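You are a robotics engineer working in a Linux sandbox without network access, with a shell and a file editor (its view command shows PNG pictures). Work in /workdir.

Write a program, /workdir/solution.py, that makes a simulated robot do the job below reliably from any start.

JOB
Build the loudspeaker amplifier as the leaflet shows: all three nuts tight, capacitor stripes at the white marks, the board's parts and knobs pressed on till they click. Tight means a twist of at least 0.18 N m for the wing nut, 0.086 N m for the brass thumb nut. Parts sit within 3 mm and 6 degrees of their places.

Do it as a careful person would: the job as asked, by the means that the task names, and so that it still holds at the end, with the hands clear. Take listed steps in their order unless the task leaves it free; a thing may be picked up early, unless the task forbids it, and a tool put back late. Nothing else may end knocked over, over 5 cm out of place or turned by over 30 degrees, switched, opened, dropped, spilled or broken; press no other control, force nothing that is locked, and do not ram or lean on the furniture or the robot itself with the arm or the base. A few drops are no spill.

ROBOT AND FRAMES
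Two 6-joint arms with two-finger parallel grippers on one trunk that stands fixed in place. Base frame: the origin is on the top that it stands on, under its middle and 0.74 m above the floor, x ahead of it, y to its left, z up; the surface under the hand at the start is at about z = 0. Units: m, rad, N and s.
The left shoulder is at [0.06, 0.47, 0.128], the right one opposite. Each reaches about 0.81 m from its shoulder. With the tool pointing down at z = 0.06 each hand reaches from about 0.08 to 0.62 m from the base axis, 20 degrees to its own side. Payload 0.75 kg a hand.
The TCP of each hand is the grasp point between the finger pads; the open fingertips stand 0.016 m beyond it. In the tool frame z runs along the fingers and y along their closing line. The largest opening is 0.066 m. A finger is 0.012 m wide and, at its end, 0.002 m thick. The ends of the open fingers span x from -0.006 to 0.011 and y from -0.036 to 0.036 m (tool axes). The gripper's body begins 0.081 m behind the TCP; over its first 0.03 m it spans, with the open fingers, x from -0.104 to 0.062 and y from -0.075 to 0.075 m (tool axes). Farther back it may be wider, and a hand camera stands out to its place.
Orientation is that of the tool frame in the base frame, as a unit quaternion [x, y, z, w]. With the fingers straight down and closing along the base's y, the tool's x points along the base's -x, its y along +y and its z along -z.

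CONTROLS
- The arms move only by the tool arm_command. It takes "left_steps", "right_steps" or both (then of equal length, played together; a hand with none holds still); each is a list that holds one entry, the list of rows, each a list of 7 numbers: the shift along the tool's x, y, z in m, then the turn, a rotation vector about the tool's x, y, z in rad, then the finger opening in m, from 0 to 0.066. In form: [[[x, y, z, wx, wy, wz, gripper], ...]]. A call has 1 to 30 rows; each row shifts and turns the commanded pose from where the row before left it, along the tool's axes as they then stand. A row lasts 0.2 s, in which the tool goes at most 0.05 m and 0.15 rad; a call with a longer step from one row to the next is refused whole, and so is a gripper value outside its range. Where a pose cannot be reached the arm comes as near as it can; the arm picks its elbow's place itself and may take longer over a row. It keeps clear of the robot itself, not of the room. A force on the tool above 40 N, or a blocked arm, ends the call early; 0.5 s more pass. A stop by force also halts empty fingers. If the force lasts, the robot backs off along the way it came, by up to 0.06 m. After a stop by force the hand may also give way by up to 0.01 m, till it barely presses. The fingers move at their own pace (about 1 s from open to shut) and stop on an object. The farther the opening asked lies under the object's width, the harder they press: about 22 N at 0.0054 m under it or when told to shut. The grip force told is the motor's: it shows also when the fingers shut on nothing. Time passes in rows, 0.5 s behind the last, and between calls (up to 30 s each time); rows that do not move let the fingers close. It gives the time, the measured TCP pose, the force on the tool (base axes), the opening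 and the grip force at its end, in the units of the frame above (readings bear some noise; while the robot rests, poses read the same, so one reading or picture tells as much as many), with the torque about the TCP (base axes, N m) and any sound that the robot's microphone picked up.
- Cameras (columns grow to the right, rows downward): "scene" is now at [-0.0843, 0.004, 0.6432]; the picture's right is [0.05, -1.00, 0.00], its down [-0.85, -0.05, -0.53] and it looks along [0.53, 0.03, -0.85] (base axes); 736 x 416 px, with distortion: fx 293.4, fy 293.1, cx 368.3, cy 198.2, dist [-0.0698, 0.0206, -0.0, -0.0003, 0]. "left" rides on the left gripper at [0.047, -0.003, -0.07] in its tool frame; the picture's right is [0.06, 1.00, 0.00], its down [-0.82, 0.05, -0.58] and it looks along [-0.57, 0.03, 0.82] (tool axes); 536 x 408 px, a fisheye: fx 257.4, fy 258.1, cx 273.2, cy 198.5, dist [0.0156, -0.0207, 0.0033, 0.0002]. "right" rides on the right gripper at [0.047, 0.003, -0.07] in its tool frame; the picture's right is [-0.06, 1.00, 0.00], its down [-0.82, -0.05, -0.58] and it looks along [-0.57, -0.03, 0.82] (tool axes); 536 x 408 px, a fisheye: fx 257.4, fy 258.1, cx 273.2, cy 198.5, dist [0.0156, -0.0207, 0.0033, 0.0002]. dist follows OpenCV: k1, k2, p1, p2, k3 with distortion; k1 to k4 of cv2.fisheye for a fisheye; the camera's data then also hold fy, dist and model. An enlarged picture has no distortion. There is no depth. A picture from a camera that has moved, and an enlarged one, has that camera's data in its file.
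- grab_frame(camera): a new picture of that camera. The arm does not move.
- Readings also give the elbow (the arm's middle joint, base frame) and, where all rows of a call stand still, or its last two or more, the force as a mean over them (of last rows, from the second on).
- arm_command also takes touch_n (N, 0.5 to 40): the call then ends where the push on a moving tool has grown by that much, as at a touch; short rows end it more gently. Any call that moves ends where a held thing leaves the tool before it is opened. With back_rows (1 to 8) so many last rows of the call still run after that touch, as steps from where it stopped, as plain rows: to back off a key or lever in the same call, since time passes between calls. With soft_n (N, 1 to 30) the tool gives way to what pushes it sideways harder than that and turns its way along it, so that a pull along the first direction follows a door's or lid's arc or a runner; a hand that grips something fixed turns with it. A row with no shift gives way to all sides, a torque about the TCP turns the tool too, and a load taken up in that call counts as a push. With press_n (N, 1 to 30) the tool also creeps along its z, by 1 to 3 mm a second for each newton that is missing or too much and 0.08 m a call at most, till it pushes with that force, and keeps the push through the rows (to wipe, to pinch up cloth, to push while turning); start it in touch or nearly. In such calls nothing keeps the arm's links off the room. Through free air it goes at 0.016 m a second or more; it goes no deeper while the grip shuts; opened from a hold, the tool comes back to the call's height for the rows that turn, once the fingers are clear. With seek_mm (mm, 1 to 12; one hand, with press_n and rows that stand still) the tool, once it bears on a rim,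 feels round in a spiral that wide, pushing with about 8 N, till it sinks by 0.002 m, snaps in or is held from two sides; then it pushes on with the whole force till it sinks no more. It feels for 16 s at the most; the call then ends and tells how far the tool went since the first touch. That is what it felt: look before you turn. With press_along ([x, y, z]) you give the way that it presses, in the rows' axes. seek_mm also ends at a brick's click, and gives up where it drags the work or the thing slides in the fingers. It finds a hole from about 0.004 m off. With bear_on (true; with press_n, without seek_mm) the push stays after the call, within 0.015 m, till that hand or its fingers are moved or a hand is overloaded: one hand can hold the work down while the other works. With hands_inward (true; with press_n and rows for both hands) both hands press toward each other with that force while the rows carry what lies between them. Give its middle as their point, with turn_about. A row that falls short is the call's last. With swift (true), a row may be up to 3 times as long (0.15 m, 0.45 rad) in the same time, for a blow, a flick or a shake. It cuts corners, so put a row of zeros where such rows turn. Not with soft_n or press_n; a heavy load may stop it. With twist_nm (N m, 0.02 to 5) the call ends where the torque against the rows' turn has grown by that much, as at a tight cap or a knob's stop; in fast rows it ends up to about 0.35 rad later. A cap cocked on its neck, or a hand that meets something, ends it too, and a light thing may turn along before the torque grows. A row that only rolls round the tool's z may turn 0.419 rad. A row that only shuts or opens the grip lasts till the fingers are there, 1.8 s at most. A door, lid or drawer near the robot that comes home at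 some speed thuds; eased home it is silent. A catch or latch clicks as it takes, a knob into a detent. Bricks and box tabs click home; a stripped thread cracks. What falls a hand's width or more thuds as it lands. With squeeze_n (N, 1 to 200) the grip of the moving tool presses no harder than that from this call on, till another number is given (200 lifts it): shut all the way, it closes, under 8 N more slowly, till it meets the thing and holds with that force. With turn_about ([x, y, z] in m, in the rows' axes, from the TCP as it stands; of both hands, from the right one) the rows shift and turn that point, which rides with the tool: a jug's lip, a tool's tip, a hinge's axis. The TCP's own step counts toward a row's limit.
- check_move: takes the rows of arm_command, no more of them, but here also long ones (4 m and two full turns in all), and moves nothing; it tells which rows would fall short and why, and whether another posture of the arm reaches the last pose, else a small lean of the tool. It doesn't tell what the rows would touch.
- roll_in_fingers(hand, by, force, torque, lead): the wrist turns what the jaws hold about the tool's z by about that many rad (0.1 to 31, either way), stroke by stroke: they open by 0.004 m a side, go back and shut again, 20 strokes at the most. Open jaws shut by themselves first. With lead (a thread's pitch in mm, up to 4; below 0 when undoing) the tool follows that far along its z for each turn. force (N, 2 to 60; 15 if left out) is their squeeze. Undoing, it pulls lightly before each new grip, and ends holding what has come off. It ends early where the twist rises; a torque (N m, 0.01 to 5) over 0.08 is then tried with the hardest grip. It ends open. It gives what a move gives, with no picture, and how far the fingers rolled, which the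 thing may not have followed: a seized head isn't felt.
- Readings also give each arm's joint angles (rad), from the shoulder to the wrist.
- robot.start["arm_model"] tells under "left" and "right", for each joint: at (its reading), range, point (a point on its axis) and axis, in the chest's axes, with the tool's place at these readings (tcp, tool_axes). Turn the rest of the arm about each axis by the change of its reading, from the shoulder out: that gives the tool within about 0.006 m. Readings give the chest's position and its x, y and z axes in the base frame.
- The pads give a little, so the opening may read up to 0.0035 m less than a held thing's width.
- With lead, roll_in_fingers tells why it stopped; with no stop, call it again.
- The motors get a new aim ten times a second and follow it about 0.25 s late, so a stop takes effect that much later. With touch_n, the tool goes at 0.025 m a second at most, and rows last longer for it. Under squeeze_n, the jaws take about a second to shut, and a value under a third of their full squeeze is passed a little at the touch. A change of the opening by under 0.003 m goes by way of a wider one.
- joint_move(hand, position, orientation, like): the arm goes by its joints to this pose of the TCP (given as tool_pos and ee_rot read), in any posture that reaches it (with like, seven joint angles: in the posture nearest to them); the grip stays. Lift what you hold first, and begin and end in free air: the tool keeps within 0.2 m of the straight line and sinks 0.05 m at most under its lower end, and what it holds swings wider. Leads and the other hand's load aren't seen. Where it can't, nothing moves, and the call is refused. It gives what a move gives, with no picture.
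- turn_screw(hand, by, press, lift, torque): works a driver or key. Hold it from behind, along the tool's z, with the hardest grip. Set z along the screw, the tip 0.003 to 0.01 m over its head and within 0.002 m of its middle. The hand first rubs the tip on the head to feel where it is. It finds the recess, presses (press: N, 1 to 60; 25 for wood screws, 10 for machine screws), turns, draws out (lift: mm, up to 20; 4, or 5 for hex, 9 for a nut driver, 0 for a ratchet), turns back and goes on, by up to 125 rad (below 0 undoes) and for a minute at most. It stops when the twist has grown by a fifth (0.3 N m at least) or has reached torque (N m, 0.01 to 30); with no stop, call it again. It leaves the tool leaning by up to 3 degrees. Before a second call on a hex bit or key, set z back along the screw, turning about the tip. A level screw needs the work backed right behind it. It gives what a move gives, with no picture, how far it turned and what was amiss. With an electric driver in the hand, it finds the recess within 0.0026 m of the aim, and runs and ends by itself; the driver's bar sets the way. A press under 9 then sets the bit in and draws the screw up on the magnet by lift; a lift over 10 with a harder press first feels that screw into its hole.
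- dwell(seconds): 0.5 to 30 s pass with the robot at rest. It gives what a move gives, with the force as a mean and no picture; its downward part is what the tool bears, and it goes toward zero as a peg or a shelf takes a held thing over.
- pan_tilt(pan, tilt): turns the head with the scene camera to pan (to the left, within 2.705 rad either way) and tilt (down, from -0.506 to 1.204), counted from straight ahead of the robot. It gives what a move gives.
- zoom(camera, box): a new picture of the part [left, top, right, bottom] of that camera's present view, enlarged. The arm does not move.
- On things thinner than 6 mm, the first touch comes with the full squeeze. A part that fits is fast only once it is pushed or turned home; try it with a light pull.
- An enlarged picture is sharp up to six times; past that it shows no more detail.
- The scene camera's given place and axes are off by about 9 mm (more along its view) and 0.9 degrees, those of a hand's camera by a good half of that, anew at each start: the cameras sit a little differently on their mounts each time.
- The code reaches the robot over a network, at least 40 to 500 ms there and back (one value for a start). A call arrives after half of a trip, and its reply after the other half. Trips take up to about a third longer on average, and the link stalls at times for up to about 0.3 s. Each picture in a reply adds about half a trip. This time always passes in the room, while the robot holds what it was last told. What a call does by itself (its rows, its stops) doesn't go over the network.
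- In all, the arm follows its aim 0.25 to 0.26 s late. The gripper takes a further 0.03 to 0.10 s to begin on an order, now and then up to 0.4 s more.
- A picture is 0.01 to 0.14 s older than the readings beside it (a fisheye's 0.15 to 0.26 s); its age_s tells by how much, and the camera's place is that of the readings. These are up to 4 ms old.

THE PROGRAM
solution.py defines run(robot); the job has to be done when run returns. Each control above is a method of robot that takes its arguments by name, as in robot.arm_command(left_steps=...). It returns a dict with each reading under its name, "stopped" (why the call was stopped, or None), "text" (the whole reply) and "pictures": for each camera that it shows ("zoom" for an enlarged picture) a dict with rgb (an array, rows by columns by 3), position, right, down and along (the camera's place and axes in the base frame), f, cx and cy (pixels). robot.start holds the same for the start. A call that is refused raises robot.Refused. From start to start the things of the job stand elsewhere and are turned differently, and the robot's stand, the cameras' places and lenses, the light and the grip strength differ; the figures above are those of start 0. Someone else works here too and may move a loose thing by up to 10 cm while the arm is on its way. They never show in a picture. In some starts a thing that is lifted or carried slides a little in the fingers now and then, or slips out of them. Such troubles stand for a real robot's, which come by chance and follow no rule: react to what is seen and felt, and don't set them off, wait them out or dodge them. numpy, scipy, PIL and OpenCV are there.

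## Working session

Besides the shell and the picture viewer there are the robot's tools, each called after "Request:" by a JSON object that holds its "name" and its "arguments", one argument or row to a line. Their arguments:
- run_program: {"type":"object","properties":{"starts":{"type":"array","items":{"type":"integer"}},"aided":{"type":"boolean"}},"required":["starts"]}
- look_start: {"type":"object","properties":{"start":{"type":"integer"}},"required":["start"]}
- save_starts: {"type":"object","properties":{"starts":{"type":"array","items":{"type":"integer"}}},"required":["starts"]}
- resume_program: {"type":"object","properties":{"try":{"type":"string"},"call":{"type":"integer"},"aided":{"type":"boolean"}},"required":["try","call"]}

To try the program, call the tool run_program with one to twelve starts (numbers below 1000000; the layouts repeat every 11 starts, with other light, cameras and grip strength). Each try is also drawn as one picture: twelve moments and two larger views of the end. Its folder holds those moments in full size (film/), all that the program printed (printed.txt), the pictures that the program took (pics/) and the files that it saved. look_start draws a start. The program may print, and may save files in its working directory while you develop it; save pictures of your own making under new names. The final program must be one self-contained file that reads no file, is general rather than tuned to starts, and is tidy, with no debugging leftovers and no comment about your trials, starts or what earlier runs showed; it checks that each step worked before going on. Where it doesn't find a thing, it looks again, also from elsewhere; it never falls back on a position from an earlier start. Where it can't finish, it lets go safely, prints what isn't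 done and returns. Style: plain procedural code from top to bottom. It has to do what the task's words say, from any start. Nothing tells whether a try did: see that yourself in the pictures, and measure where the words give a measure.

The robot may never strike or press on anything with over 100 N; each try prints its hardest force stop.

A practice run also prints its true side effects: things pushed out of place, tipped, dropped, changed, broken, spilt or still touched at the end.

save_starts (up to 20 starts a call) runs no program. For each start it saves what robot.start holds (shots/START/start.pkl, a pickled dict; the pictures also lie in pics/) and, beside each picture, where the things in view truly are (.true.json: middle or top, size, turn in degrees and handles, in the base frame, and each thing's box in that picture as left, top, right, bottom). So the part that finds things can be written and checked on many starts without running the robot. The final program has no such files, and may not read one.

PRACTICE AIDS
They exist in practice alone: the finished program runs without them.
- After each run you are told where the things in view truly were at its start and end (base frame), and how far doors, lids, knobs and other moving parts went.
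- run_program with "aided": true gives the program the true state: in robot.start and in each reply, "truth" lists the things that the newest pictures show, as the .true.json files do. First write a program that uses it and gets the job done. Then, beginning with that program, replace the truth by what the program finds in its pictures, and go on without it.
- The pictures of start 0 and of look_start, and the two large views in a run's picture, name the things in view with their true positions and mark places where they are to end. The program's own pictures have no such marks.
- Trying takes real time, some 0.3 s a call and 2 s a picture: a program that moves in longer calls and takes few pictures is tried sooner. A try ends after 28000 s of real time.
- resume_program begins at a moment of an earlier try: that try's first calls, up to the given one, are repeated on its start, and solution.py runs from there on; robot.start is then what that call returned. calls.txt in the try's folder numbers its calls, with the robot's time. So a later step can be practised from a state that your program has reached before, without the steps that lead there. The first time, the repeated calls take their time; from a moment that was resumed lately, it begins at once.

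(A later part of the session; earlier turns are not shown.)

```bash
cd /workdir; cat src/j_skills.py
```

```text
# ---------------------------------------------------------------- looking closely

# How far a held part may be from where it is thought to be.
LOOKED_AT, JUST_TAKEN, PUSHED = 0.4 * MM, 1.2 * MM, 2 * MM


def around(hand, point, but=None):
    """What may hide or back a thing near this point in a hand's picture."""
    sunk = [(shape, raised(pose, -2 * MM)) for shape, pose in fixtures()[1:] + things_in_place(but)]
    return near(sunk, point, 0.05) + [fingers_of(hand)]


def look_at(hand, thing):
    """Fits a loose thing where it is expected in a hand's picture."""
    kind, pose = thing['kind'], thing['pose']
    shape, reach = SHAPES[kind], 0.008
    picture = hand_picture(hand, corners_of(shape, pose, reach))
    middle = moved(pose, shape['centre'])
    angles = np.arange(-90, 90, 12) if kind == 'wing nut' else [0] if PARTS[kind][2] == 0 and abs(pose[2, 2]) > 0.9 else [0, -6, 6]
    poses = [nudged(pose, np.r_[0, 0, 0, 0, 0, angle]) for angle in np.radians(angles)]
    belief = spread_about(middle, pose, (6, 6, 1.2), (3, 3, 10))
    found = best_fit(picture, kind, poses, reach, belief, around(hand, middle, thing), guesses=[pose])
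    note('look', kind, found['score'], found['share'], twist_between(pose, found['pose']) * 1000)  # DBG
    note_fit('look ' + kind, picture, [(shape, found['pose'])], around(hand, middle, thing))  # DBG
    return found


def look_for(hand, thing):
    """Finds a loose thing where it is expected; if that leaves doubt, in any other way in which it could lie nearby."""
    kind, expected, found = thing['kind'], thing['pose'], look_at(hand, thing)
    shape = SHAPES[kind]
    if found['score'] < (0.3 if kind in ('board', 'transformer', 'wing nut') else 0.45):
        picture = hand_picture(hand, corners_of(shape, expected, 0.03))
        others = around(hand, moved(expected, shape['centre']), thing)
        again = fit(picture, shape, found['pose'], spread(1, 1), others, (5, 3, 2))
        thing['pose'] = None
        rivals = find_kind(picture, kind, [fingers_of(hand)])
        thing['pose'] = expected
        note('second look', again['score'], [(round(one['score'], 2), (twist_between(found['pose'], one['pose']) * 1000).round()) for one in rivals])  # DBG
        note_fit('second ' + kind, picture, [(shape, one['pose']) for one in rivals[:1]], others)  # DBG
        if rivals and rivals[0]['score'] > again['score'] + 0.1:
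            return rivals[0]
    if found['score'] < 0.22 / (1 + misses_at(kind, expected)):
        missed(thing)
    return found


def look_in_hand(hand):
    """Fits the held part between the fingers: as it was, slid down by its weight, or tipped over between the pads."""
    held = ARMS[hand]['held']
    shape = SHAPES[held['kind']]
    picture = hand_picture(hand, corners_of(shape, tool_pose(hand) @ held['grip'], 0.005))
    picture['gain'] = 1.4 * picture['gain']
    tool, fingers = tool_pose(hand), [fingers_of(hand)]
    pose, pads = tool @ held['grip'], moved(tool, PAD_POINT)
    rough = facing(picture, moved(pose, shape['centre']), 1.5 * shape['size'] + 0.005, min(shape['size'] / 40, 0.4 * MM))
    leans = [np.arctan2(one[2, 0], one[2, 2]) for one in (tool, held['carried'])]
    trials = [('still', 0.0, tool, (0.6, 0.15, 0.12), 0.3)]
    trials += [('slid', 0.0, tool @ about_y(lean), (held['doubt'] / MM / 3, 0.15, 4), 0.5) for lean in leans[:1 + int(abs(wrapped(leans[0] - leans[1])) > 0.3)]]
    trials += [('tipped', tip, tool, (0.6, 0.15, 2), 12) for tip in np.radians([0, -25, 25, -55, 55, -85, 85])]
    best, best_merit = pose, 0.1
    for way, tip, axes, shifts, pitch in trials:
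        if way == 'tipped' and best_merit > (0.3 if tip else 0.4 if held['doubt'] < PUSHED else 1):
            continue
        belief = spread_about(pads, pose, shifts, (0.3, pitch, 0.8), axes)
        start = shift(*pads) @ frame(rotation(tip * tool[:3, 1])) @ shift(*-pads) @ pose
        found = fit(rough, shape, start, belief, fingers, (14, 10, 7, 5, 3), step=3)
        found = fit(picture, shape, found['pose'], belief, fingers, (6, 4, 3, 2), start)
        across, _, up = (found['pose'] - pose)[:3, 3] @ axes[:3, :3]
        if way == 'still':
            merit = found['score'] * np.exp(-0.1 * (across / held['doubt']) ** 2)
        elif held['doubt'] >= PUSHED or way == 'slid' and up < 0:
            merit = found['score'] * 0.8 - 0.02
        else:
            merit = found['score'] * 0.8 - (0.1 if way == 'slid' else 0.16)
        if merit > best_merit:
            best, best_merit = found['pose'], merit
        if way != 'tipped' or best is found['pose']: note('in hand', held['kind'], way, found['score'], twist_between(held['grip'], inv(tool) @ found['pose'])[[0, 2, 4]] * 1000, 'CHOSEN' * (best is found['pose']))  # DBG
    note_fit('hand ' + held['kind'], picture, [(shape, best)], fingers)  # DBG
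    held.update(grip=inv(tool) @ best, carried=tool, doubt=LOOKED_AT if best is not pose else held['doubt'])


def look_at_seat(hand, carrier, seat):
    """Where a seat is for this arm, from a wide picture of what carries it, which is known anew from that."""
    shape, pose = SHAPES[carrier], pose_of(carrier)
    point = (pose @ seat)[:3, 3]
    picture = hand_picture(hand)
    others = [one for one in things_in_place() if one[0] is not shape] + [fingers_of(hand)] + held_by(hand)
    belief = spread_about(point, pose, (1.5, 1.5, 0.7), (0.15, 0.15, 0.5))
    found = fit(picture, shape, pose, belief, others, (12, 9, 7, 5, 3, 2))
    if found['edges'] < 0.5:
        belief = spread_about(point, pose, (8, 8, 0.7), (0.15, 0.15, 3))
        wider = fit(picture, shape, pose, belief, others, (36, 28, 20, 14, 9, 7, 5, 3, 2))
        found = wider if wider['edges'] > found['edges'] + 0.05 else found
    note('seat', carrier, found['score'], found['edges'], found['count'], twist_between(pose @ seat, found['pose'] @ seat) * 1000)  # DBG
    note_fit('seat ' + carrier, picture, [(shape, found['pose'])], others)  # DBG
    if found['edges'] < 0.2:
        raise RuntimeError(f'the {carrier} is not where it was')
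    follow_fixture('chassis' if carrier == 'board' else carrier, pose @ seat, found['pose'] @ seat)
    return found['pose'] @ seat


def look_at_seated(hand, thing):
    """Finds a part's seat, and how high the part stands over it (None if the part isn't there)."""
    kind = thing['kind']
    seat = look_at_seat(hand, STEPS[kind][0], thing['seat'])
    thing['pose'] = turned_like(seat, thing['pose']) if kind in NUTS else seat
    found = look_at(hand, thing)
    thing['pose'] = turned_like(seat, found['pose']) if kind in NUTS else seat
    sight = unit(moved(found['pose'], SHAPES[kind]['centre']) - (tool_pose(hand) @ ARMS[hand]['mount'])[:3, 3])
    off, rise = np.cross(sight, found['pose'][:3, 3] - seat[:3, 3]), np.cross(sight, UP)
    height = np.clip(off @ rise / (rise @ rise + 0.03), -3 * MM, entry_of(kind, thing['seat']))
    note('SEATED', kind, found['score'], height * 1000, norm(off - height * rise) * 1000, norm(rise), thing['fast'], tru())  # DBG
    return seat, height if found['score'] > 0.12 and norm(off - height * rise) < 3.5 * MM else None


def turned_like(pose, like):
    """The pose turned about its z so as to come nearest to another."""
    turn = pose[:3, :3].T @ like[:3, :3]
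    return pose @ about_z(np.arctan2(turn[1, 0] - turn[0, 1], turn[0, 0] + turn[1, 1]))


def spun_like(kind, pose, like):
    """Of the poses that a part can't be told from, the one nearest to another."""
    if PARTS[kind][2] == 0:
        return turned_like(pose, like)
    return min((pose @ spin for spin in spins(kind)), key=lambda one: norm(twist_between(one, like)[3:]))


# ---------------------------------------------------------------- handling a part

def grips(hand, width):
    return -4.5 * MM < ARMS[hand]['width'] - width < 2 * MM


def missed(thing):
    WORLD['misses'].append((thing['kind'], thing['pose']))
    thing.update(pose=None, last=thing['pose'])
    raise RuntimeError(f'the {thing["kind"]} is not where it was')


def sits_as_planned(move):
    """Looks at the held part, and tells whether it sits in the fingers nearly as the move has it."""
    thing, planned = move['thing'], inv(move['hold'])
    if ARMS[move['hand']]['width'] < SHUT:
        raise RuntimeError(f'the {thing["kind"]} has slipped out')
    look_in_hand(move['hand'])
    thing['grip'] = spun_like(thing['kind'], thing['grip'], planned)
    change = twist_between(planned, thing['grip'])
    return norm(change[:3]) < 5 * MM and norm(change[3:]) < 0.2


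def take(move):
    """Picks a part up. Gives False if it lies or sits otherwise than the move was planned for."""
    hand, thing = move['hand'], move['thing']
    arm, kind = ARMS[hand], thing['kind']
    arm['opening'] = min(move['width'] + 2 * PLAY, WIDEST)
    travel(hand, raised(move['start'] @ move['hold'], HOVER), 2)
    thing.update(pose=move['start'], tries=thing['tries'] + 1)
    thing['pose'] = pose = spun_like(kind, look_for(hand, thing)['pose'], move['start'])
    change = twist_between(move['start'], pose)
    if norm(change[:3]) > 6 * MM or norm(change[3:]) > 0.2:
        note('REPLAN', change * 1000)  # DBG
        return False
    arm['opening'] = min(move['width'] + PLAY, WIDEST)
    goal = (turned_like(pose, move['start']) if is_round(kind) else pose) @ move['hold']
    lower_onto(hand, goal, PAD_POINT, (0.022, 0.012, 0.005), 1.1 * MM)
    note('at grip', twist_between(goal, tool_pose(hand)) * 1000)  # DBG
    if norm(miss_of(tool_pose(hand), goal, PAD_POINT)[:3]) > 4.5 * MM:
        raise RuntimeError(f'the fingers do not get round the {kind}')
    grip = inv(tool_pose(hand)) @ pose
    set_grip(hand, 0.0)
    note('shut', arm['width'] * 1000, move['width'] * 1000, twist_between(goal, tool_pose(hand)) * 1000)  # DBG
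    if arm['width'] < SHUT:
        missed(thing)
    if not grips(hand, move['width']):
        raise RuntimeError(f'the fingers did not close on the {kind} as they should')
    middle = moved(grip, np.array(GRIPS[kind][0]) * MM)
    grip = shift(y=-middle[1]) @ grip
    thing.update(pose=None, last=pose, grip=grip, width=move['width'], carried=goal, doubt=JUST_TAKEN)
    arm['held'] = thing
    glide(hand, raised(goal, HOVER), 0.03, 2)
    return sits_as_planned(move)


def height_over(hand, seat):
    return (inv(seat) @ tool_pose(hand) @ ARMS[hand]['held']['grip'])[2, 3]


def bring(move, height):
    """Carries the held part to a height over its goal. Tells whether it still sits as planned."""
    travel(move['hand'], raised(move['goal'], height) @ inv(move['thing']['grip']), 2)
    return sits_as_planned(move)


def sink(hand, seat, level):
    """Lowers the held part to a level over a seat, or till it stays well behind. Gives the height that it gets to."""
    start, first = tool_pose(hand), height_over(hand, seat)
    aim = height = first
    while aim > level and height - aim < 4 * MM:
        aim = max(level, aim - (9 * MM if aim == first else 6 * MM if first - aim < 15 * MM else 12 * MM))
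        glide(hand, raised(start, aim - first), 0.01, 1, bearing=True)
        height = height_over(hand, seat)
        note('sink', height * 1000, aim * 1000)  # DBG
    return height


def withdraw(hand, opening):
    """Takes the load off the hand, opens it and lifts it clear."""
    steer(hand, [ARMS[hand]['joints']])
    set_grip(hand, opening)
    glide(hand, raised(tool_pose(hand), HOVER), 0.03, 2)


def let_go(hand):
    thing, ARMS[hand]['held'] = ARMS[hand]['held'], None
    thing['pose'] = tool_pose(hand) @ thing['grip']
    withdraw(hand, thing['width'] + 0.7 * PLAY)


def set_down(move):
    """Rests the held part on a free spot or in its slot in the tray, to be taken in another grip."""
    hand, thing, goal = move['hand'], move['thing'], move['goal']
    if not bring(move, HOVER):
        return
    if move['slot']:
        goal = look_at_seat(hand, 'small tray', inv(WORLD['small tray']) @ goal)
        if not thread_on(hand, goal, 6 * MM):
            return fumble(hand)
        sink(hand, goal, -2 * MM)
    else:
        lower_onto(hand, raised(goal, 4 * MM) @ inv(thing['grip']), PAD_POINT, (0.012, 0.004), 3 * MM)
        sink(hand, frame(None, goal[:3, 3]), -3 * MM)
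    let_go(hand)
    thing.update(pose=goal if move['slot'] else shift(*(thing['pose'] - goal)[:2, 3]) @ goal, fumbles=0)
    thing['pose'] = look_for(hand, thing)['pose']


def lay_down(hand):
    """Puts the held part on the nearest free spot in whatever way it hangs."""
    thing = ARMS[hand]['held']
    shape = SHAPES[thing['kind']]
    for spot in sorted(free_spots(shape['size'], room(thing)), key=lambda spot: norm(spot - tool_pose(hand)[:3, 3])):
        pose = about_z(np.arctan2(*(spot - SHOULDERS[hand])[1::-1])) @ about_y(np.pi)
        lowest = min(moved(pose @ thing['grip'], shape['point'])[:, 2].min(), -0.017)
        pose = shift(*spot - [*moved(pose @ thing['grip'], shape['centre'])[:2], lowest]) @ pose
        if within_limits(hand, joints_for(hand, raised(pose, HOVER))):
            travel(hand, raised(pose, HOVER))
            sink(hand, frame(None, (pose @ thing['grip'])[:3, 3]), -2 * MM)
            let_go(hand)
            thing.update(pose=None, last=thing['pose'], fumbles=0)
            return


def entry_of(kind, seat):
    """How far over its seat a part meets its guide; the plain studs are shorter than the threaded ones."""
    plain = kind == 'spacer' and (seat[0, 3] - BOARD_MIDDLE * MM) * seat[1, 3] < 0
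    return (STEPS[kind][2] - 4 * plain) * MM


def offer(hand, seat, entry):
    """Lowers the held part onto the guide that begins so high over a seat. Gives the height that it gets to."""
    thing = ARMS[hand]['held']
    foot = moved(thing['grip'], (0, 0, SHAPES[thing['kind']]['low'][2]))
    lower_onto(hand, raised(seat, entry + 2.5 * MM) @ inv(thing['grip']), foot, (0.016, 0.009, 0.004), 0.7 * MM)
    note('offered', twist_between(seat, tool_pose(hand) @ thing['grip']) * 1000)  # DBG
    height = sink(hand, seat, entry - 5.5 * MM)
    note('sunk', (inv(seat) @ tool_pose(hand) @ thing['grip'])[:3, 3] * 1000)  # DBG
    return height


def thread_on(hand, seat, entry):
    """Gets the held part onto its bolt or stud or into its slot, feeling for it if need be. Tells whether it did."""
    if offer(hand, seat, entry) > entry - 2.5 * MM:
        thing = ARMS[hand]['held']  # DBG
        snap(hand, 'sunk ' + thing['kind'], corners_of(SHAPES[thing['kind']], seat, 0.012))  # DBG
        press(hand, 5, 3, seek_mm=3)
        note('sought', (inv(seat) @ tool_pose(hand) @ thing['grip'])[:3, 3] * 1000)  # DBG
        snap(hand, 'sought ' + thing['kind'], corners_of(SHAPES[thing['kind']], seat, 0.012))  # DBG
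    held = ARMS[hand]['held']
    place = (inv(seat) @ tool_pose(hand) @ held['grip'])[:3, 3]
    return place[2] < entry - 2.5 * MM and norm(place[:2]) < max(4.5 * MM, 0.3 * SHAPES[held['kind']]['size'])


def click_on(hand, seat, entry):
    """Presses the held part on till it clicks, feeling for its holes if it stays on their rims. Tells whether it clicked."""
    WORLD['clicked'] = False
    offer(hand, seat, entry)
    for force, feel in ((6, False), (6, True), (10, False)):
        if not WORLD['clicked']:
            press(hand, force, 3 if feel else 10, **{'seek_mm': 4} if feel else {})
            thing = ARMS[hand]['held']  # DBG
            note('pressed', force, feel, (inv(seat) @ tool_pose(hand) @ thing['grip'])[:3, 3] * 1000)  # DBG
            if not WORLD['clicked']: snap(hand, 'pressed ' + thing['kind'], corners_of(SHAPES[thing['kind']], seat, 0.012))  # DBG
    return WORLD['clicked']


def fumble(hand):
    """Lifts a part that did not go on, for another try."""
    note('FUMBLE')  # DBG
    thing = ARMS[hand]['held']
    thing.update(fumbles=thing['fumbles'] + 1, doubt=PUSHED)
    steer(hand, [ARMS[hand]['joints']])
    glide(hand, raised(tool_pose(hand), 0.025), 0.03)


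def put_on(move):
    """Puts the held part on its seat and lets go; a nut gets its first turn."""
    hand, thing = move['hand'], move['thing']
    kind, carrier = thing['kind'], STEPS[thing['kind']][0]
    entry, clicks = entry_of(kind, move['seat']), carrier == 'board' and kind not in NUTS
    if not bring(move, entry + 0.022):
        return
    seat = pose_of(carrier) @ move['seat'] if kind == 'board' else look_at_seat(hand, carrier, move['seat'])
    if not (click_on if clicks else thread_on)(hand, seat, entry):
        return fumble(hand)
    thing.update(seat=move['seat'], hand=hand, fast=0, done=clicks,
                 over=inv(WORLD['chassis']) @ raised(seat @ inv(thing['grip']), HOVER))
    if kind in NUTS:
        joints, point = ARMS[hand]['joints'], moved(thing['grip'], (0, 0, 0))
        place = moved(tool_pose(hand), point)
        stroke(hand, raised(tool_pose(hand), -5 * MM), point, place, joints[5], min(joints[5] + 4, 2.1))
    elif not clicks:
        thing['fast'] = int(sink(hand, seat, -2 * MM) < 2.5 * MM)
    let_go(hand)
    thing['pose'] = turned_like(pose_of(carrier) @ move['seat'], thing['pose']) if kind in NUTS else pose_of(carrier) @ move['seat']
    if clicks: snap(hand, 'done ' + kind, corners_of(SHAPES[kind], seat, 0.012))  # DBG


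# ---------------------------------------------------------------- turning a nut

def twist(hand, reply):
    return -read_pose(reply, hand)[:3, 2] @ reply[hand + '_wrist_torque']


def rolled_to(hand, pose, point, place, angle):
    """The readings for a pose with the hand rolled to an angle, and a point of it brought over a place by the wrist."""
    joints = np.r_[joints_for(hand, pose)[:5], angle]
    return by_wrist(hand, joints, point, np.r_[(place - moved(tool_pose(hand, joints), point))[:2], 0])


def stroke(hand, pose, point, place, start, end):
    """Rolls the hand from one angle to another about a point of it, which stays over a place, or till the twist grows."""
    angles = np.linspace(start, end, min(int(abs(end - start) / 0.14) + 2, 31))[1:]
    return steer(hand, [rolled_to(hand, pose, point, place, angle) for angle in angles], twist_nm=0.1)


def stroke_start(hand, pose, length, thing):
    """The wrist's reading from which strokes of this length have the most room."""
    angles = np.arange(-2.55, 2.81, 0.1) - ARMS[hand]['offsets'][5]
    joints = np.c_[np.tile(joints_for(hand, pose)[:5], (len(angles), 1)), angles]
    gap = gaps(hand, joints, BODY_BALLS, room(thing))[1][:, :len(BODY_BALLS)].min(1)
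    starts = angles[angles + length + 0.7 < angles[-1]]
    rooms = [gap[(angles > start - 0.3) & (angles < start + length + 0.7)].min() for start in starts]
    note('stroke room', max(rooms) * 1000)  # DBG
    return starts[np.argmax(np.array(rooms) - 1e-4 * starts)]


def tighten(hand, kind):
    """Turns on in small steps while the twist is high. Tells whether the nut is tight."""
    enough, slipping = NUTS[kind][2:]
    readings = []
    while len(readings) < 50 and ARMS[hand]['joints'][5] + ARMS[hand]['offsets'][5] < 2.9 and ARMS[hand]['width'] > 0.009:
        readings.append(twist(hand, roll(hand, 0.025, 2)))
        if readings[-1] > enough - 0.04:
            readings += [twist(hand, roll(hand, 0, 1)) for _ in range(3)]
        note('tighten', readings[-1], ARMS[hand]['joints'][5] * 1000, ARMS[hand]['width'] * 1000)  # DBG
        if len(readings) > 3 and np.mean(readings[-4:]) > enough or len(readings) > 15 and np.mean(readings[-12:]) > slipping:
            return True
        if len(readings) > 4 and np.mean(readings[-5:]) < 0.085:
            break
    return False


def screw_down(hand, thing, seat, height):
    """Comes down on a nut that is on its thread, runs it down stroke by stroke and tightens it."""
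    arm, kind = ARMS[hand], thing['kind']
    pitch, length = NUTS[kind][:2]
    opening = max(GRIPS[kind][1]) * MM + 1.2 * PLAY
    lean, trim = WORLD['chassis'] @ thing['over'], np.zeros(3)
    lean = shift(*-moved(lean, PAD_POINT * UP)) @ lean
    start = stroke_start(hand, shift(*moved(seat, (0, 0, 0.007))) @ lean, length, thing)
    wings = arm['joints'][5] + heading(inv(tool_pose(hand)) @ thing['pose'])
    for count in range(20):
        begin = start + ((wings - start + 0.3) % np.pi - 0.3) * (kind == 'wing nut')
        place = moved(seat, (0, 0, max(height + 0.006, 0.0075)))
        set_grip(hand, opening)
        roll(hand, begin - arm['joints'][5], int(abs(begin - arm['joints'][5]) / 0.4) + 1)
        for _ in range(4):
            pose = shift(*place + trim * UP) @ lean
            joints = rolled_to(hand, pose, PAD_POINT, place + trim, begin)
            if count == 0:
                lower_onto(hand, tool_pose(hand, joints), PAD_POINT, (0.022, 0.012, 0.005), 1.1 * MM)
                break
            steer(hand, np.linspace(arm['joints'], joints, 3)[[-1, -1]])
            miss = place - moved(tool_pose(hand), PAD_POINT)
            trim = np.clip(trim + 0.6 * miss, [-0.004, -0.004, -0.01], [0.004, 0.004, 0.01])
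            note('regrip', miss * 1000, trim * 1000)  # DBG
            if norm(miss[:2]) < 2 * MM and abs(miss[2]) < 2.5 * MM:
                break
        set_grip(hand, 0.0)
        if arm['width'] < (min(GRIPS[kind][1]) - 3) * MM:
            raise RuntimeError(f'the fingers slip off the {kind}')
        reply = stroke(hand, pose, PAD_POINT, place + trim, begin, start + length)
        note('turn', begin, arm['joints'][5], 'w', arm['width'] * 1000, 'twist', twist(hand, reply), 'h', height * 1000, (place - moved(tool_pose(hand), PAD_POINT)) * 1000, reply['stopped'])  # DBG
        wings = arm['joints'][5]
        height -= (wings - begin) * pitch * MM / (2 * np.pi)
        if (reply['stopped'] or twist(hand, reply) > 0.1) and tighten(hand, kind):
            thing['fast'] += 1
            break
    withdraw(hand, opening)
```

```bash
cd /workdir; cat src/k_job.py src/f_arms.py
```

```text
# ---------------------------------------------------------------- the job

def make_fast(thing):
    """Looks at a part that has been put on its seat, and counts it done or goes on with it."""
    hand, kind = thing['hand'], thing['kind']
    over = WORLD['chassis'] @ thing['over']
    if norm((tool_pose(hand) - over)[:3, 3]) > 0.012:
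        travel(hand, over, 2)
    seat, height = look_at_seated(hand, thing)
    if height is None:
        thing.update(pose=None, last=seat, seat=None)
        raise RuntimeError(f'the {kind} has not stayed on its seat')
    if thing['fast'] > 1 or height < ((3.0 if thing['fast'] else -9) if kind in NUTS else 8 if thing['fast'] else 5) * MM:
        thing['done'] = True
    elif kind in NUTS:
        screw_down(hand, thing, seat, min(max(height, 0), entry_of(kind, thing['seat']) - 4 * MM))
    else:
        note('NOT FAST', kind)  # DBG
        thing.update(pose=raised(seat, height), seat=None)


def advance(kind):
    """Takes the next step towards filling a seat for this kind of part."""
    checkpoint('advance ' + kind)  # DBG
    TN[:] = [kind.split()[0] if 'knob' not in kind else 'knob']  # DBG
    holder = next((hand for hand, arm in ARMS.items() if arm['held']), None)
    begun = [thing for thing in WORLD['things'] if thing['seat'] is not None and not thing['done']]
    known = [thing for thing in loose_things(kind) if thing['pose'] is not None]
    if begun:
        return make_fast(begun[0])
    if holder:
        move = plan(ARMS[holder]['held'], holder)
    elif known:
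        move = min((plan(thing) for thing in known), key=lambda move: move['cost'])
    else:
        return hunt(loose_things(kind)[0])
    if np.isinf(move['cost']):
        if holder:
            lay_down(holder)
        for thing in known:
            WORLD['misses'].append((kind, thing['pose']))
            thing.update(pose=None, last=thing['pose'])
        raise RuntimeError(f'no hand gets at the {kind}')
    note('MOVE', kind, move['hand'], move['cost'], 'seat' if move['seat'] is not None else 'rest', move['goal'][:3, 3], 'lean', np.degrees(np.arccos(-move['hold'][2, 2])), 'w', move['width'], holder)  # DBG
    if kind == 'board' and move['seat'] is not None and not holder:
        travel(move['hand'], raised(move['goal'] @ move['hold'], HOVER), 2)
        look_at_seat(move['hand'], 'chassis', move['seat'])
    if holder or take(move):
        set_down(move) if move['seat'] is None else put_on(move)


def recover():
    """After a trouble: lets go of what shouldn't be held, lifts the hands clear and looks over the bench."""
    for hand, arm in ARMS.items():
        thing = arm['held']
        if thing:
            set_grip(hand, arm['opening'])
        if thing and (arm['width'] < SHUT or thing['seat'] is not None):
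            arm['held'], thing['last'] = None, tool_pose(hand)
            thing['pose'] = None if thing['seat'] is None else pose_of(STEPS[thing['kind']][0]) @ thing['seat']
        if tool_pose(hand)[2, 3] < 0.11:
            withdraw(hand, 0.0 if arm['held'] else max(arm['opening'], arm['width'] + 0.7 * PLAY))
    look_over()
    for thing in loose_things('spacer'):
        for seat in free_seats('spacer') if thing['pose'] is not None else []:
            if norm((WORLD['chassis'] @ seat - thing['pose'])[:2, 3]) < 4 * MM and abs(thing['pose'][2, 2]) > 0.9:
                thing.update(pose=WORLD['chassis'] @ seat, seat=seat, done=True)


def build():
    """Goes through the leaflet's steps, and gives up on one only after many troubles."""
    for kind in STEPS:
        troubles, upset = 0, False
        for _ in range(30 * PARTS[kind][0]):
            if not free_seats(kind):
                break
            try:
                if upset:
                    recover()
                upset = False
                advance(kind)
            except RuntimeError as trouble:
                note('TROUBLE', kind, trouble)  # DBG
                troubles, upset = troubles + 1, True
                if troubles > 3 + PARTS[kind][0] and give_up(kind): break  # DBG
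                if troubles > 6 + 2 * PARTS[kind][0]:
                    raise
            except Exception: troubles, upset = troubles + 1, crashed(troubles)  # DBG
            if overtime(): return  # DBG
        else:
            raise RuntimeError(f'the {kind} does not go on')


def stand_clear():
    for hand, arm in ARMS.items():
        if arm['held'] and arm['width'] > SHUT and arm['held']['seat'] is None:
            lay_down(hand)
        elif tool_pose(hand)[2, 3] < 0.11:
            withdraw(hand, max(arm['opening'], arm['width'] + 0.7 * PLAY))
        park(hand)


def run(robot):
    wake(robot)
    try:
        survey()
        for hand in ARMS:
            find_mount(hand)
            calibrate(hand)
        build()
    except RuntimeError as trouble:
        print('Stopped:', trouble)
    checkpoint('end')  # DBG
    try:
        stand_clear()
    except RuntimeError as trouble:
        print('The hands could not be parked:', trouble)
    missing = [kind for kind in STEPS if free_seats(kind)]
    print('Not done: ' + ', '.join(missing) if missing else 'The amplifier is built.')


# ---------------------------------------------------------------- the arms

SHOULDERS = {'left': np.array([0.06, 0.47, 0.128]), 'right': np.array([0.06, -0.47, 0.128])}
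JOINTS_LOW = np.array([-2.6, -1.1, 0.5, -2.0, 0.3, -2.88])
JOINTS_HIGH = np.array([2.6, 1.17, 2.9, 2.0, 2.14, 2.88])
WIDEST, SHUT = 0.066, 0.0007
ARMS = {}


def turned(axis, angle):
    c, s, zero = np.cos(angle), np.sin(angle), 0 * angle
    rows = [[c, zero, s], [zero, zero + 1, zero], [-s, zero, c]] if axis == 'y' else [[c, -s, zero], [s, c, zero], [zero, zero, zero + 1]]
    return np.moveaxis(np.array(rows), (0, 1), (-2, -1))


def links(hand, joints):
    """The ideal arm's tool pose, and the places of its upper arm's corner, its elbow and its wrist."""
    q = np.moveaxis(joints, -1, 0)
    upper = turned('z', q[0]) @ turned('y', q[1])
    fore = upper @ turned('y', q[2])
    corner = SHOULDERS[hand] + 0.3 * upper[..., 2]
    elbow = corner + 0.0595 * upper[..., 0]
    wrist = elbow + 0.3 * fore[..., 2]
    pose = np.zeros(joints.shape[:-1] + (4, 4))
    pose[..., :3, :3] = fore @ turned('z', q[3]) @ turned('y', q[4]) @ turned('z', q[5])
    pose[..., :3, 3], pose[..., 3, 3] = wrist + 0.2 * pose[..., :3, 2], 1
    return pose, corner, elbow, wrist


def ideal_joints(hand, pose):
    """The ideal arm's joint angles for a tool pose; out of reach, those of the arm stretched towards it."""
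    x, y, z = np.moveaxis(pose[..., :3, 3] - 0.2 * pose[..., :3, 2] - SHOULDERS[hand], -1, 0)
    upper, kink = np.hypot(0.0595, 0.3), np.arctan2(0.0595, 0.3)
    bend = np.arccos(np.clip((x * x + y * y + z * z - upper ** 2 - 0.09) / (0.6 * upper), -1, 1))
    waist = np.arctan2(y, x)
    shoulder = np.arctan2(np.hypot(x, y), z) - np.arctan2(0.3 * np.sin(bend), upper + 0.3 * np.cos(bend)) - kink
    rest = np.swapaxes(turned('z', waist) @ turned('y', shoulder + bend + kink), -1, -2) @ pose[..., :3, :3]
    return np.stack([waist, shoulder, bend + kink, np.arctan2(rest[..., 1, 2], rest[..., 0, 2]),
                     np.arccos(np.clip(rest[..., 2, 2], -1, 1)), np.arctan2(rest[..., 2, 1], -rest[..., 2, 0])], -1)


def tool_pose(hand, joints=None):
    """Where the fingers truly are at these joint readings (or at the latest ones)."""
    arm = ARMS[hand]
    return arm['base'] @ links(hand, (arm['joints'] if joints is None else joints) + arm['offsets'])[0] @ arm['tool']


def joints_for(hand, pose):
    arm = ARMS[hand]
    return ideal_joints(hand, inv(arm['base']) @ pose @ inv(arm['tool'])) - arm['offsets']


def within_limits(hand, joints):
    true = joints + ARMS[hand]['offsets']
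    return ((true > JOINTS_LOW) & (true < JOINTS_HIGH)).all(-1)


def read_pose(reply, hand):
    return frame(Rotation.from_quat(reply[hand + '_ee_rot']).as_matrix(), reply[hand + '_tool_pos'])


def take_readings(reply):
    for hand, arm in ARMS.items():
        if hand + '_tool_pos' in reply:
            arm.update(joints=ideal_joints(hand, read_pose(reply, hand)), width=reply[hand + '_width'])


def call(control, **arguments):
    try:
        reply = getattr(WORLD['robot'], control)(**arguments)
    except WORLD['robot'].Refused as refusal:
        raise RuntimeError(str(refusal))
    take_readings(reply)
    WORLD['clicked'] |= any(sound in str(reply.get('heard')) for sound in ('snap', 'click'))
    note_call(control, arguments, reply)  # DBG
    return reply


def aim_for(hand, joints, way):
    """The pose to command so that joints which sag and drag, having last moved this way, end at these readings."""
    reach = 0.3 * np.sin(joints[1]) + 0.06 * np.cos(joints[1]) + 0.3 * np.sin(joints[1] + joints[2]) - 0.4
    sag = np.array([0, -6 - 60 * reach, 1 + 35 * reach, 0, -2, 0])
    drag = np.array([2.5, 11 + 20 * reach, 7, 2.8, 3.2, 3.2])
    return links(hand, joints + (sag + way * drag) / 1000)[0]


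def row_between(start, end, opening):
    step = inv(start) @ end
    return [*map(float, step[:3, 3]), *map(float, rotation_vector(step)), float(opening)]


def send(hand, rows, **options):
    """Runs rows on one arm, and keeps track of the pose that it is told to hold."""
    arm = ARMS[hand]
    reply = call('arm_command', **{hand + '_steps': [rows]}, **options)
    for row in rows:
        arm['aim'] = arm['aim'] @ frame(rotation(row[3:6]), row[:3])
    if reply['stopped'] or 'press_n' in options:
        arm.update(aim=links(hand, arm['joints'])[0], way=np.zeros(6), loaded=True)
    return reply


def follow(hand, path, rest=0, bearing=False):
    """Moves through joint readings, a row for each, and then rests so many rows. With bearing, it may end against something."""
    arm = ARMS[hand]
    for first in range(0, len(path), 26):
        part = np.vstack([arm['joints'], path[first:first + 26]])
        if not arm['loaded']:
            arm['aim'] = aim_for(hand, part[0], arm['way'])
        aim, rows, arm['loaded'] = arm['aim'], [], bearing
        for index in range(1, len(part)):
            change = part[min(index + 2, len(part) - 1)] - part[max(index - 3, 0)]
            arm['way'] = np.sign(change) * (abs(change) > 0.0005)
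            goal = aim_for(hand, part[index], arm['way'])
            rows.append(row_between(aim, goal, arm['opening']))
            aim = goal
        rows += [row_between(aim, aim, arm['opening'])] * (rest if first + 26 >= len(path) else 0)
        stopped = send(hand, split_rows(rows))['stopped']
        if stopped:
            raise RuntimeError(stopped)


def split_rows(rows):
    """Divides the rows that are longer than a row may be."""
    short = []
    for *step, opening in rows:
        parts = int(max(norm(step[:3]) / 0.049, norm(step[3:]) / 0.149)) + 1
        short += [[value / parts for value in step] + [opening]] * parts
    return short[:30]


def glide(hand, goal, speed=0.05, rest=0, bearing=False):
    """Moves the tool along a straight line."""
    start = tool_pose(hand)
    twist = twist_between(start, goal)
    count = int(max(norm(twist[:3]) / (0.2 * speed), norm(twist[3:]) / 0.1)) + 1
    poses = np.array([nudged(start, twist * (index + 1) / count) for index in range(count)])
    follow(hand, joints_for(hand, poses), rest, bearing)


def by_wrist(hand, joints, point, miss):
    """The readings at which the wrist alone has moved a point of the tool by a miss (x, y and turn about the vertical)."""
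    poses = tool_pose(hand, joints + 1e-4 * np.eye(7, 6)[3:])
    slopes = [np.r_[(moved(pose, point) - moved(poses[3], point))[:2], twist_between(poses[3], pose)[5]] for pose in poses[:3]]
    return joints + np.r_[0, 0, 0, 1e-4 * np.linalg.lstsq(np.transpose(slopes), miss, rcond=0.02)[0]]


def miss_of(pose, goal, point):
    return np.r_[moved(goal, point) - moved(pose, point), twist_between(pose, goal)[5]]


def lower_onto(hand, goal, point, heights, tolerance):
    """Comes down on a pose from these heights, so that a point of the tool (in its frame) ends on its place.

    The large joints stick when they turn back, so they only go down, and the wrist makes up for the miss sideways.
    """
    arm = ARMS[hand]
    glide(hand, raised(goal, heights[0]), 0.025)
    glide(hand, raised(goal, heights[1]), 0.012)
    for index, height in enumerate([*heights[2:], 0, 0, 0, 0]):
        miss = miss_of(tool_pose(hand), goal, point)
        note('lower', -miss * 1000)  # DBG
        drop = min(miss[2] + height, 0) * (miss[2] + height < -1.2 * MM)
        if index >= len(heights) - 1 and not drop and norm(miss[:2]) < tolerance and abs(miss[3]) < 0.012:
            break
        joints = joints_for(hand, raised(tool_pose(hand), drop))
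        joints = by_wrist(hand, joints, point, miss[[0, 1, 3]])
        follow(hand, np.linspace(arm['joints'], joints, int(-drop / (2 * MM)) + 2)[1:])


def roll(hand, angle, count, **options):
    """Turns the hand about its own axis in so many rows; with no angle, it stands still."""
    return send(hand, [[0.0] * 5 + [float(angle / count), float(ARMS[hand]['opening'])]] * count, **options)


def press(hand, force, count, **options):
    """Pushes straight down with a force (N) for so many rows."""
    return roll(hand, 0, count, press_n=force, press_along=[-float(value) for value in tool_pose(hand)[2, :3]], **options)


def steer(hand, path, **options):
    """Commands joint readings, a row for each, with no allowance for drag; at the present ones, that takes the load off."""
    arm = ARMS[hand]
    aims = [arm['aim']] + [aim_for(hand, joints, 0) for joints in path]
    arm.update(way=np.zeros(6), loaded=True)
    return send(hand, split_rows([row_between(start, end, arm['opening']) for start, end in zip(aims, aims[1:])]), **options)


def set_grip(hand, opening):
    ARMS[hand]['opening'] = min(opening, WIDEST)
    return roll(hand, 0, 2)


def raised(pose, height):
    return shift(z=height) @ pose
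```

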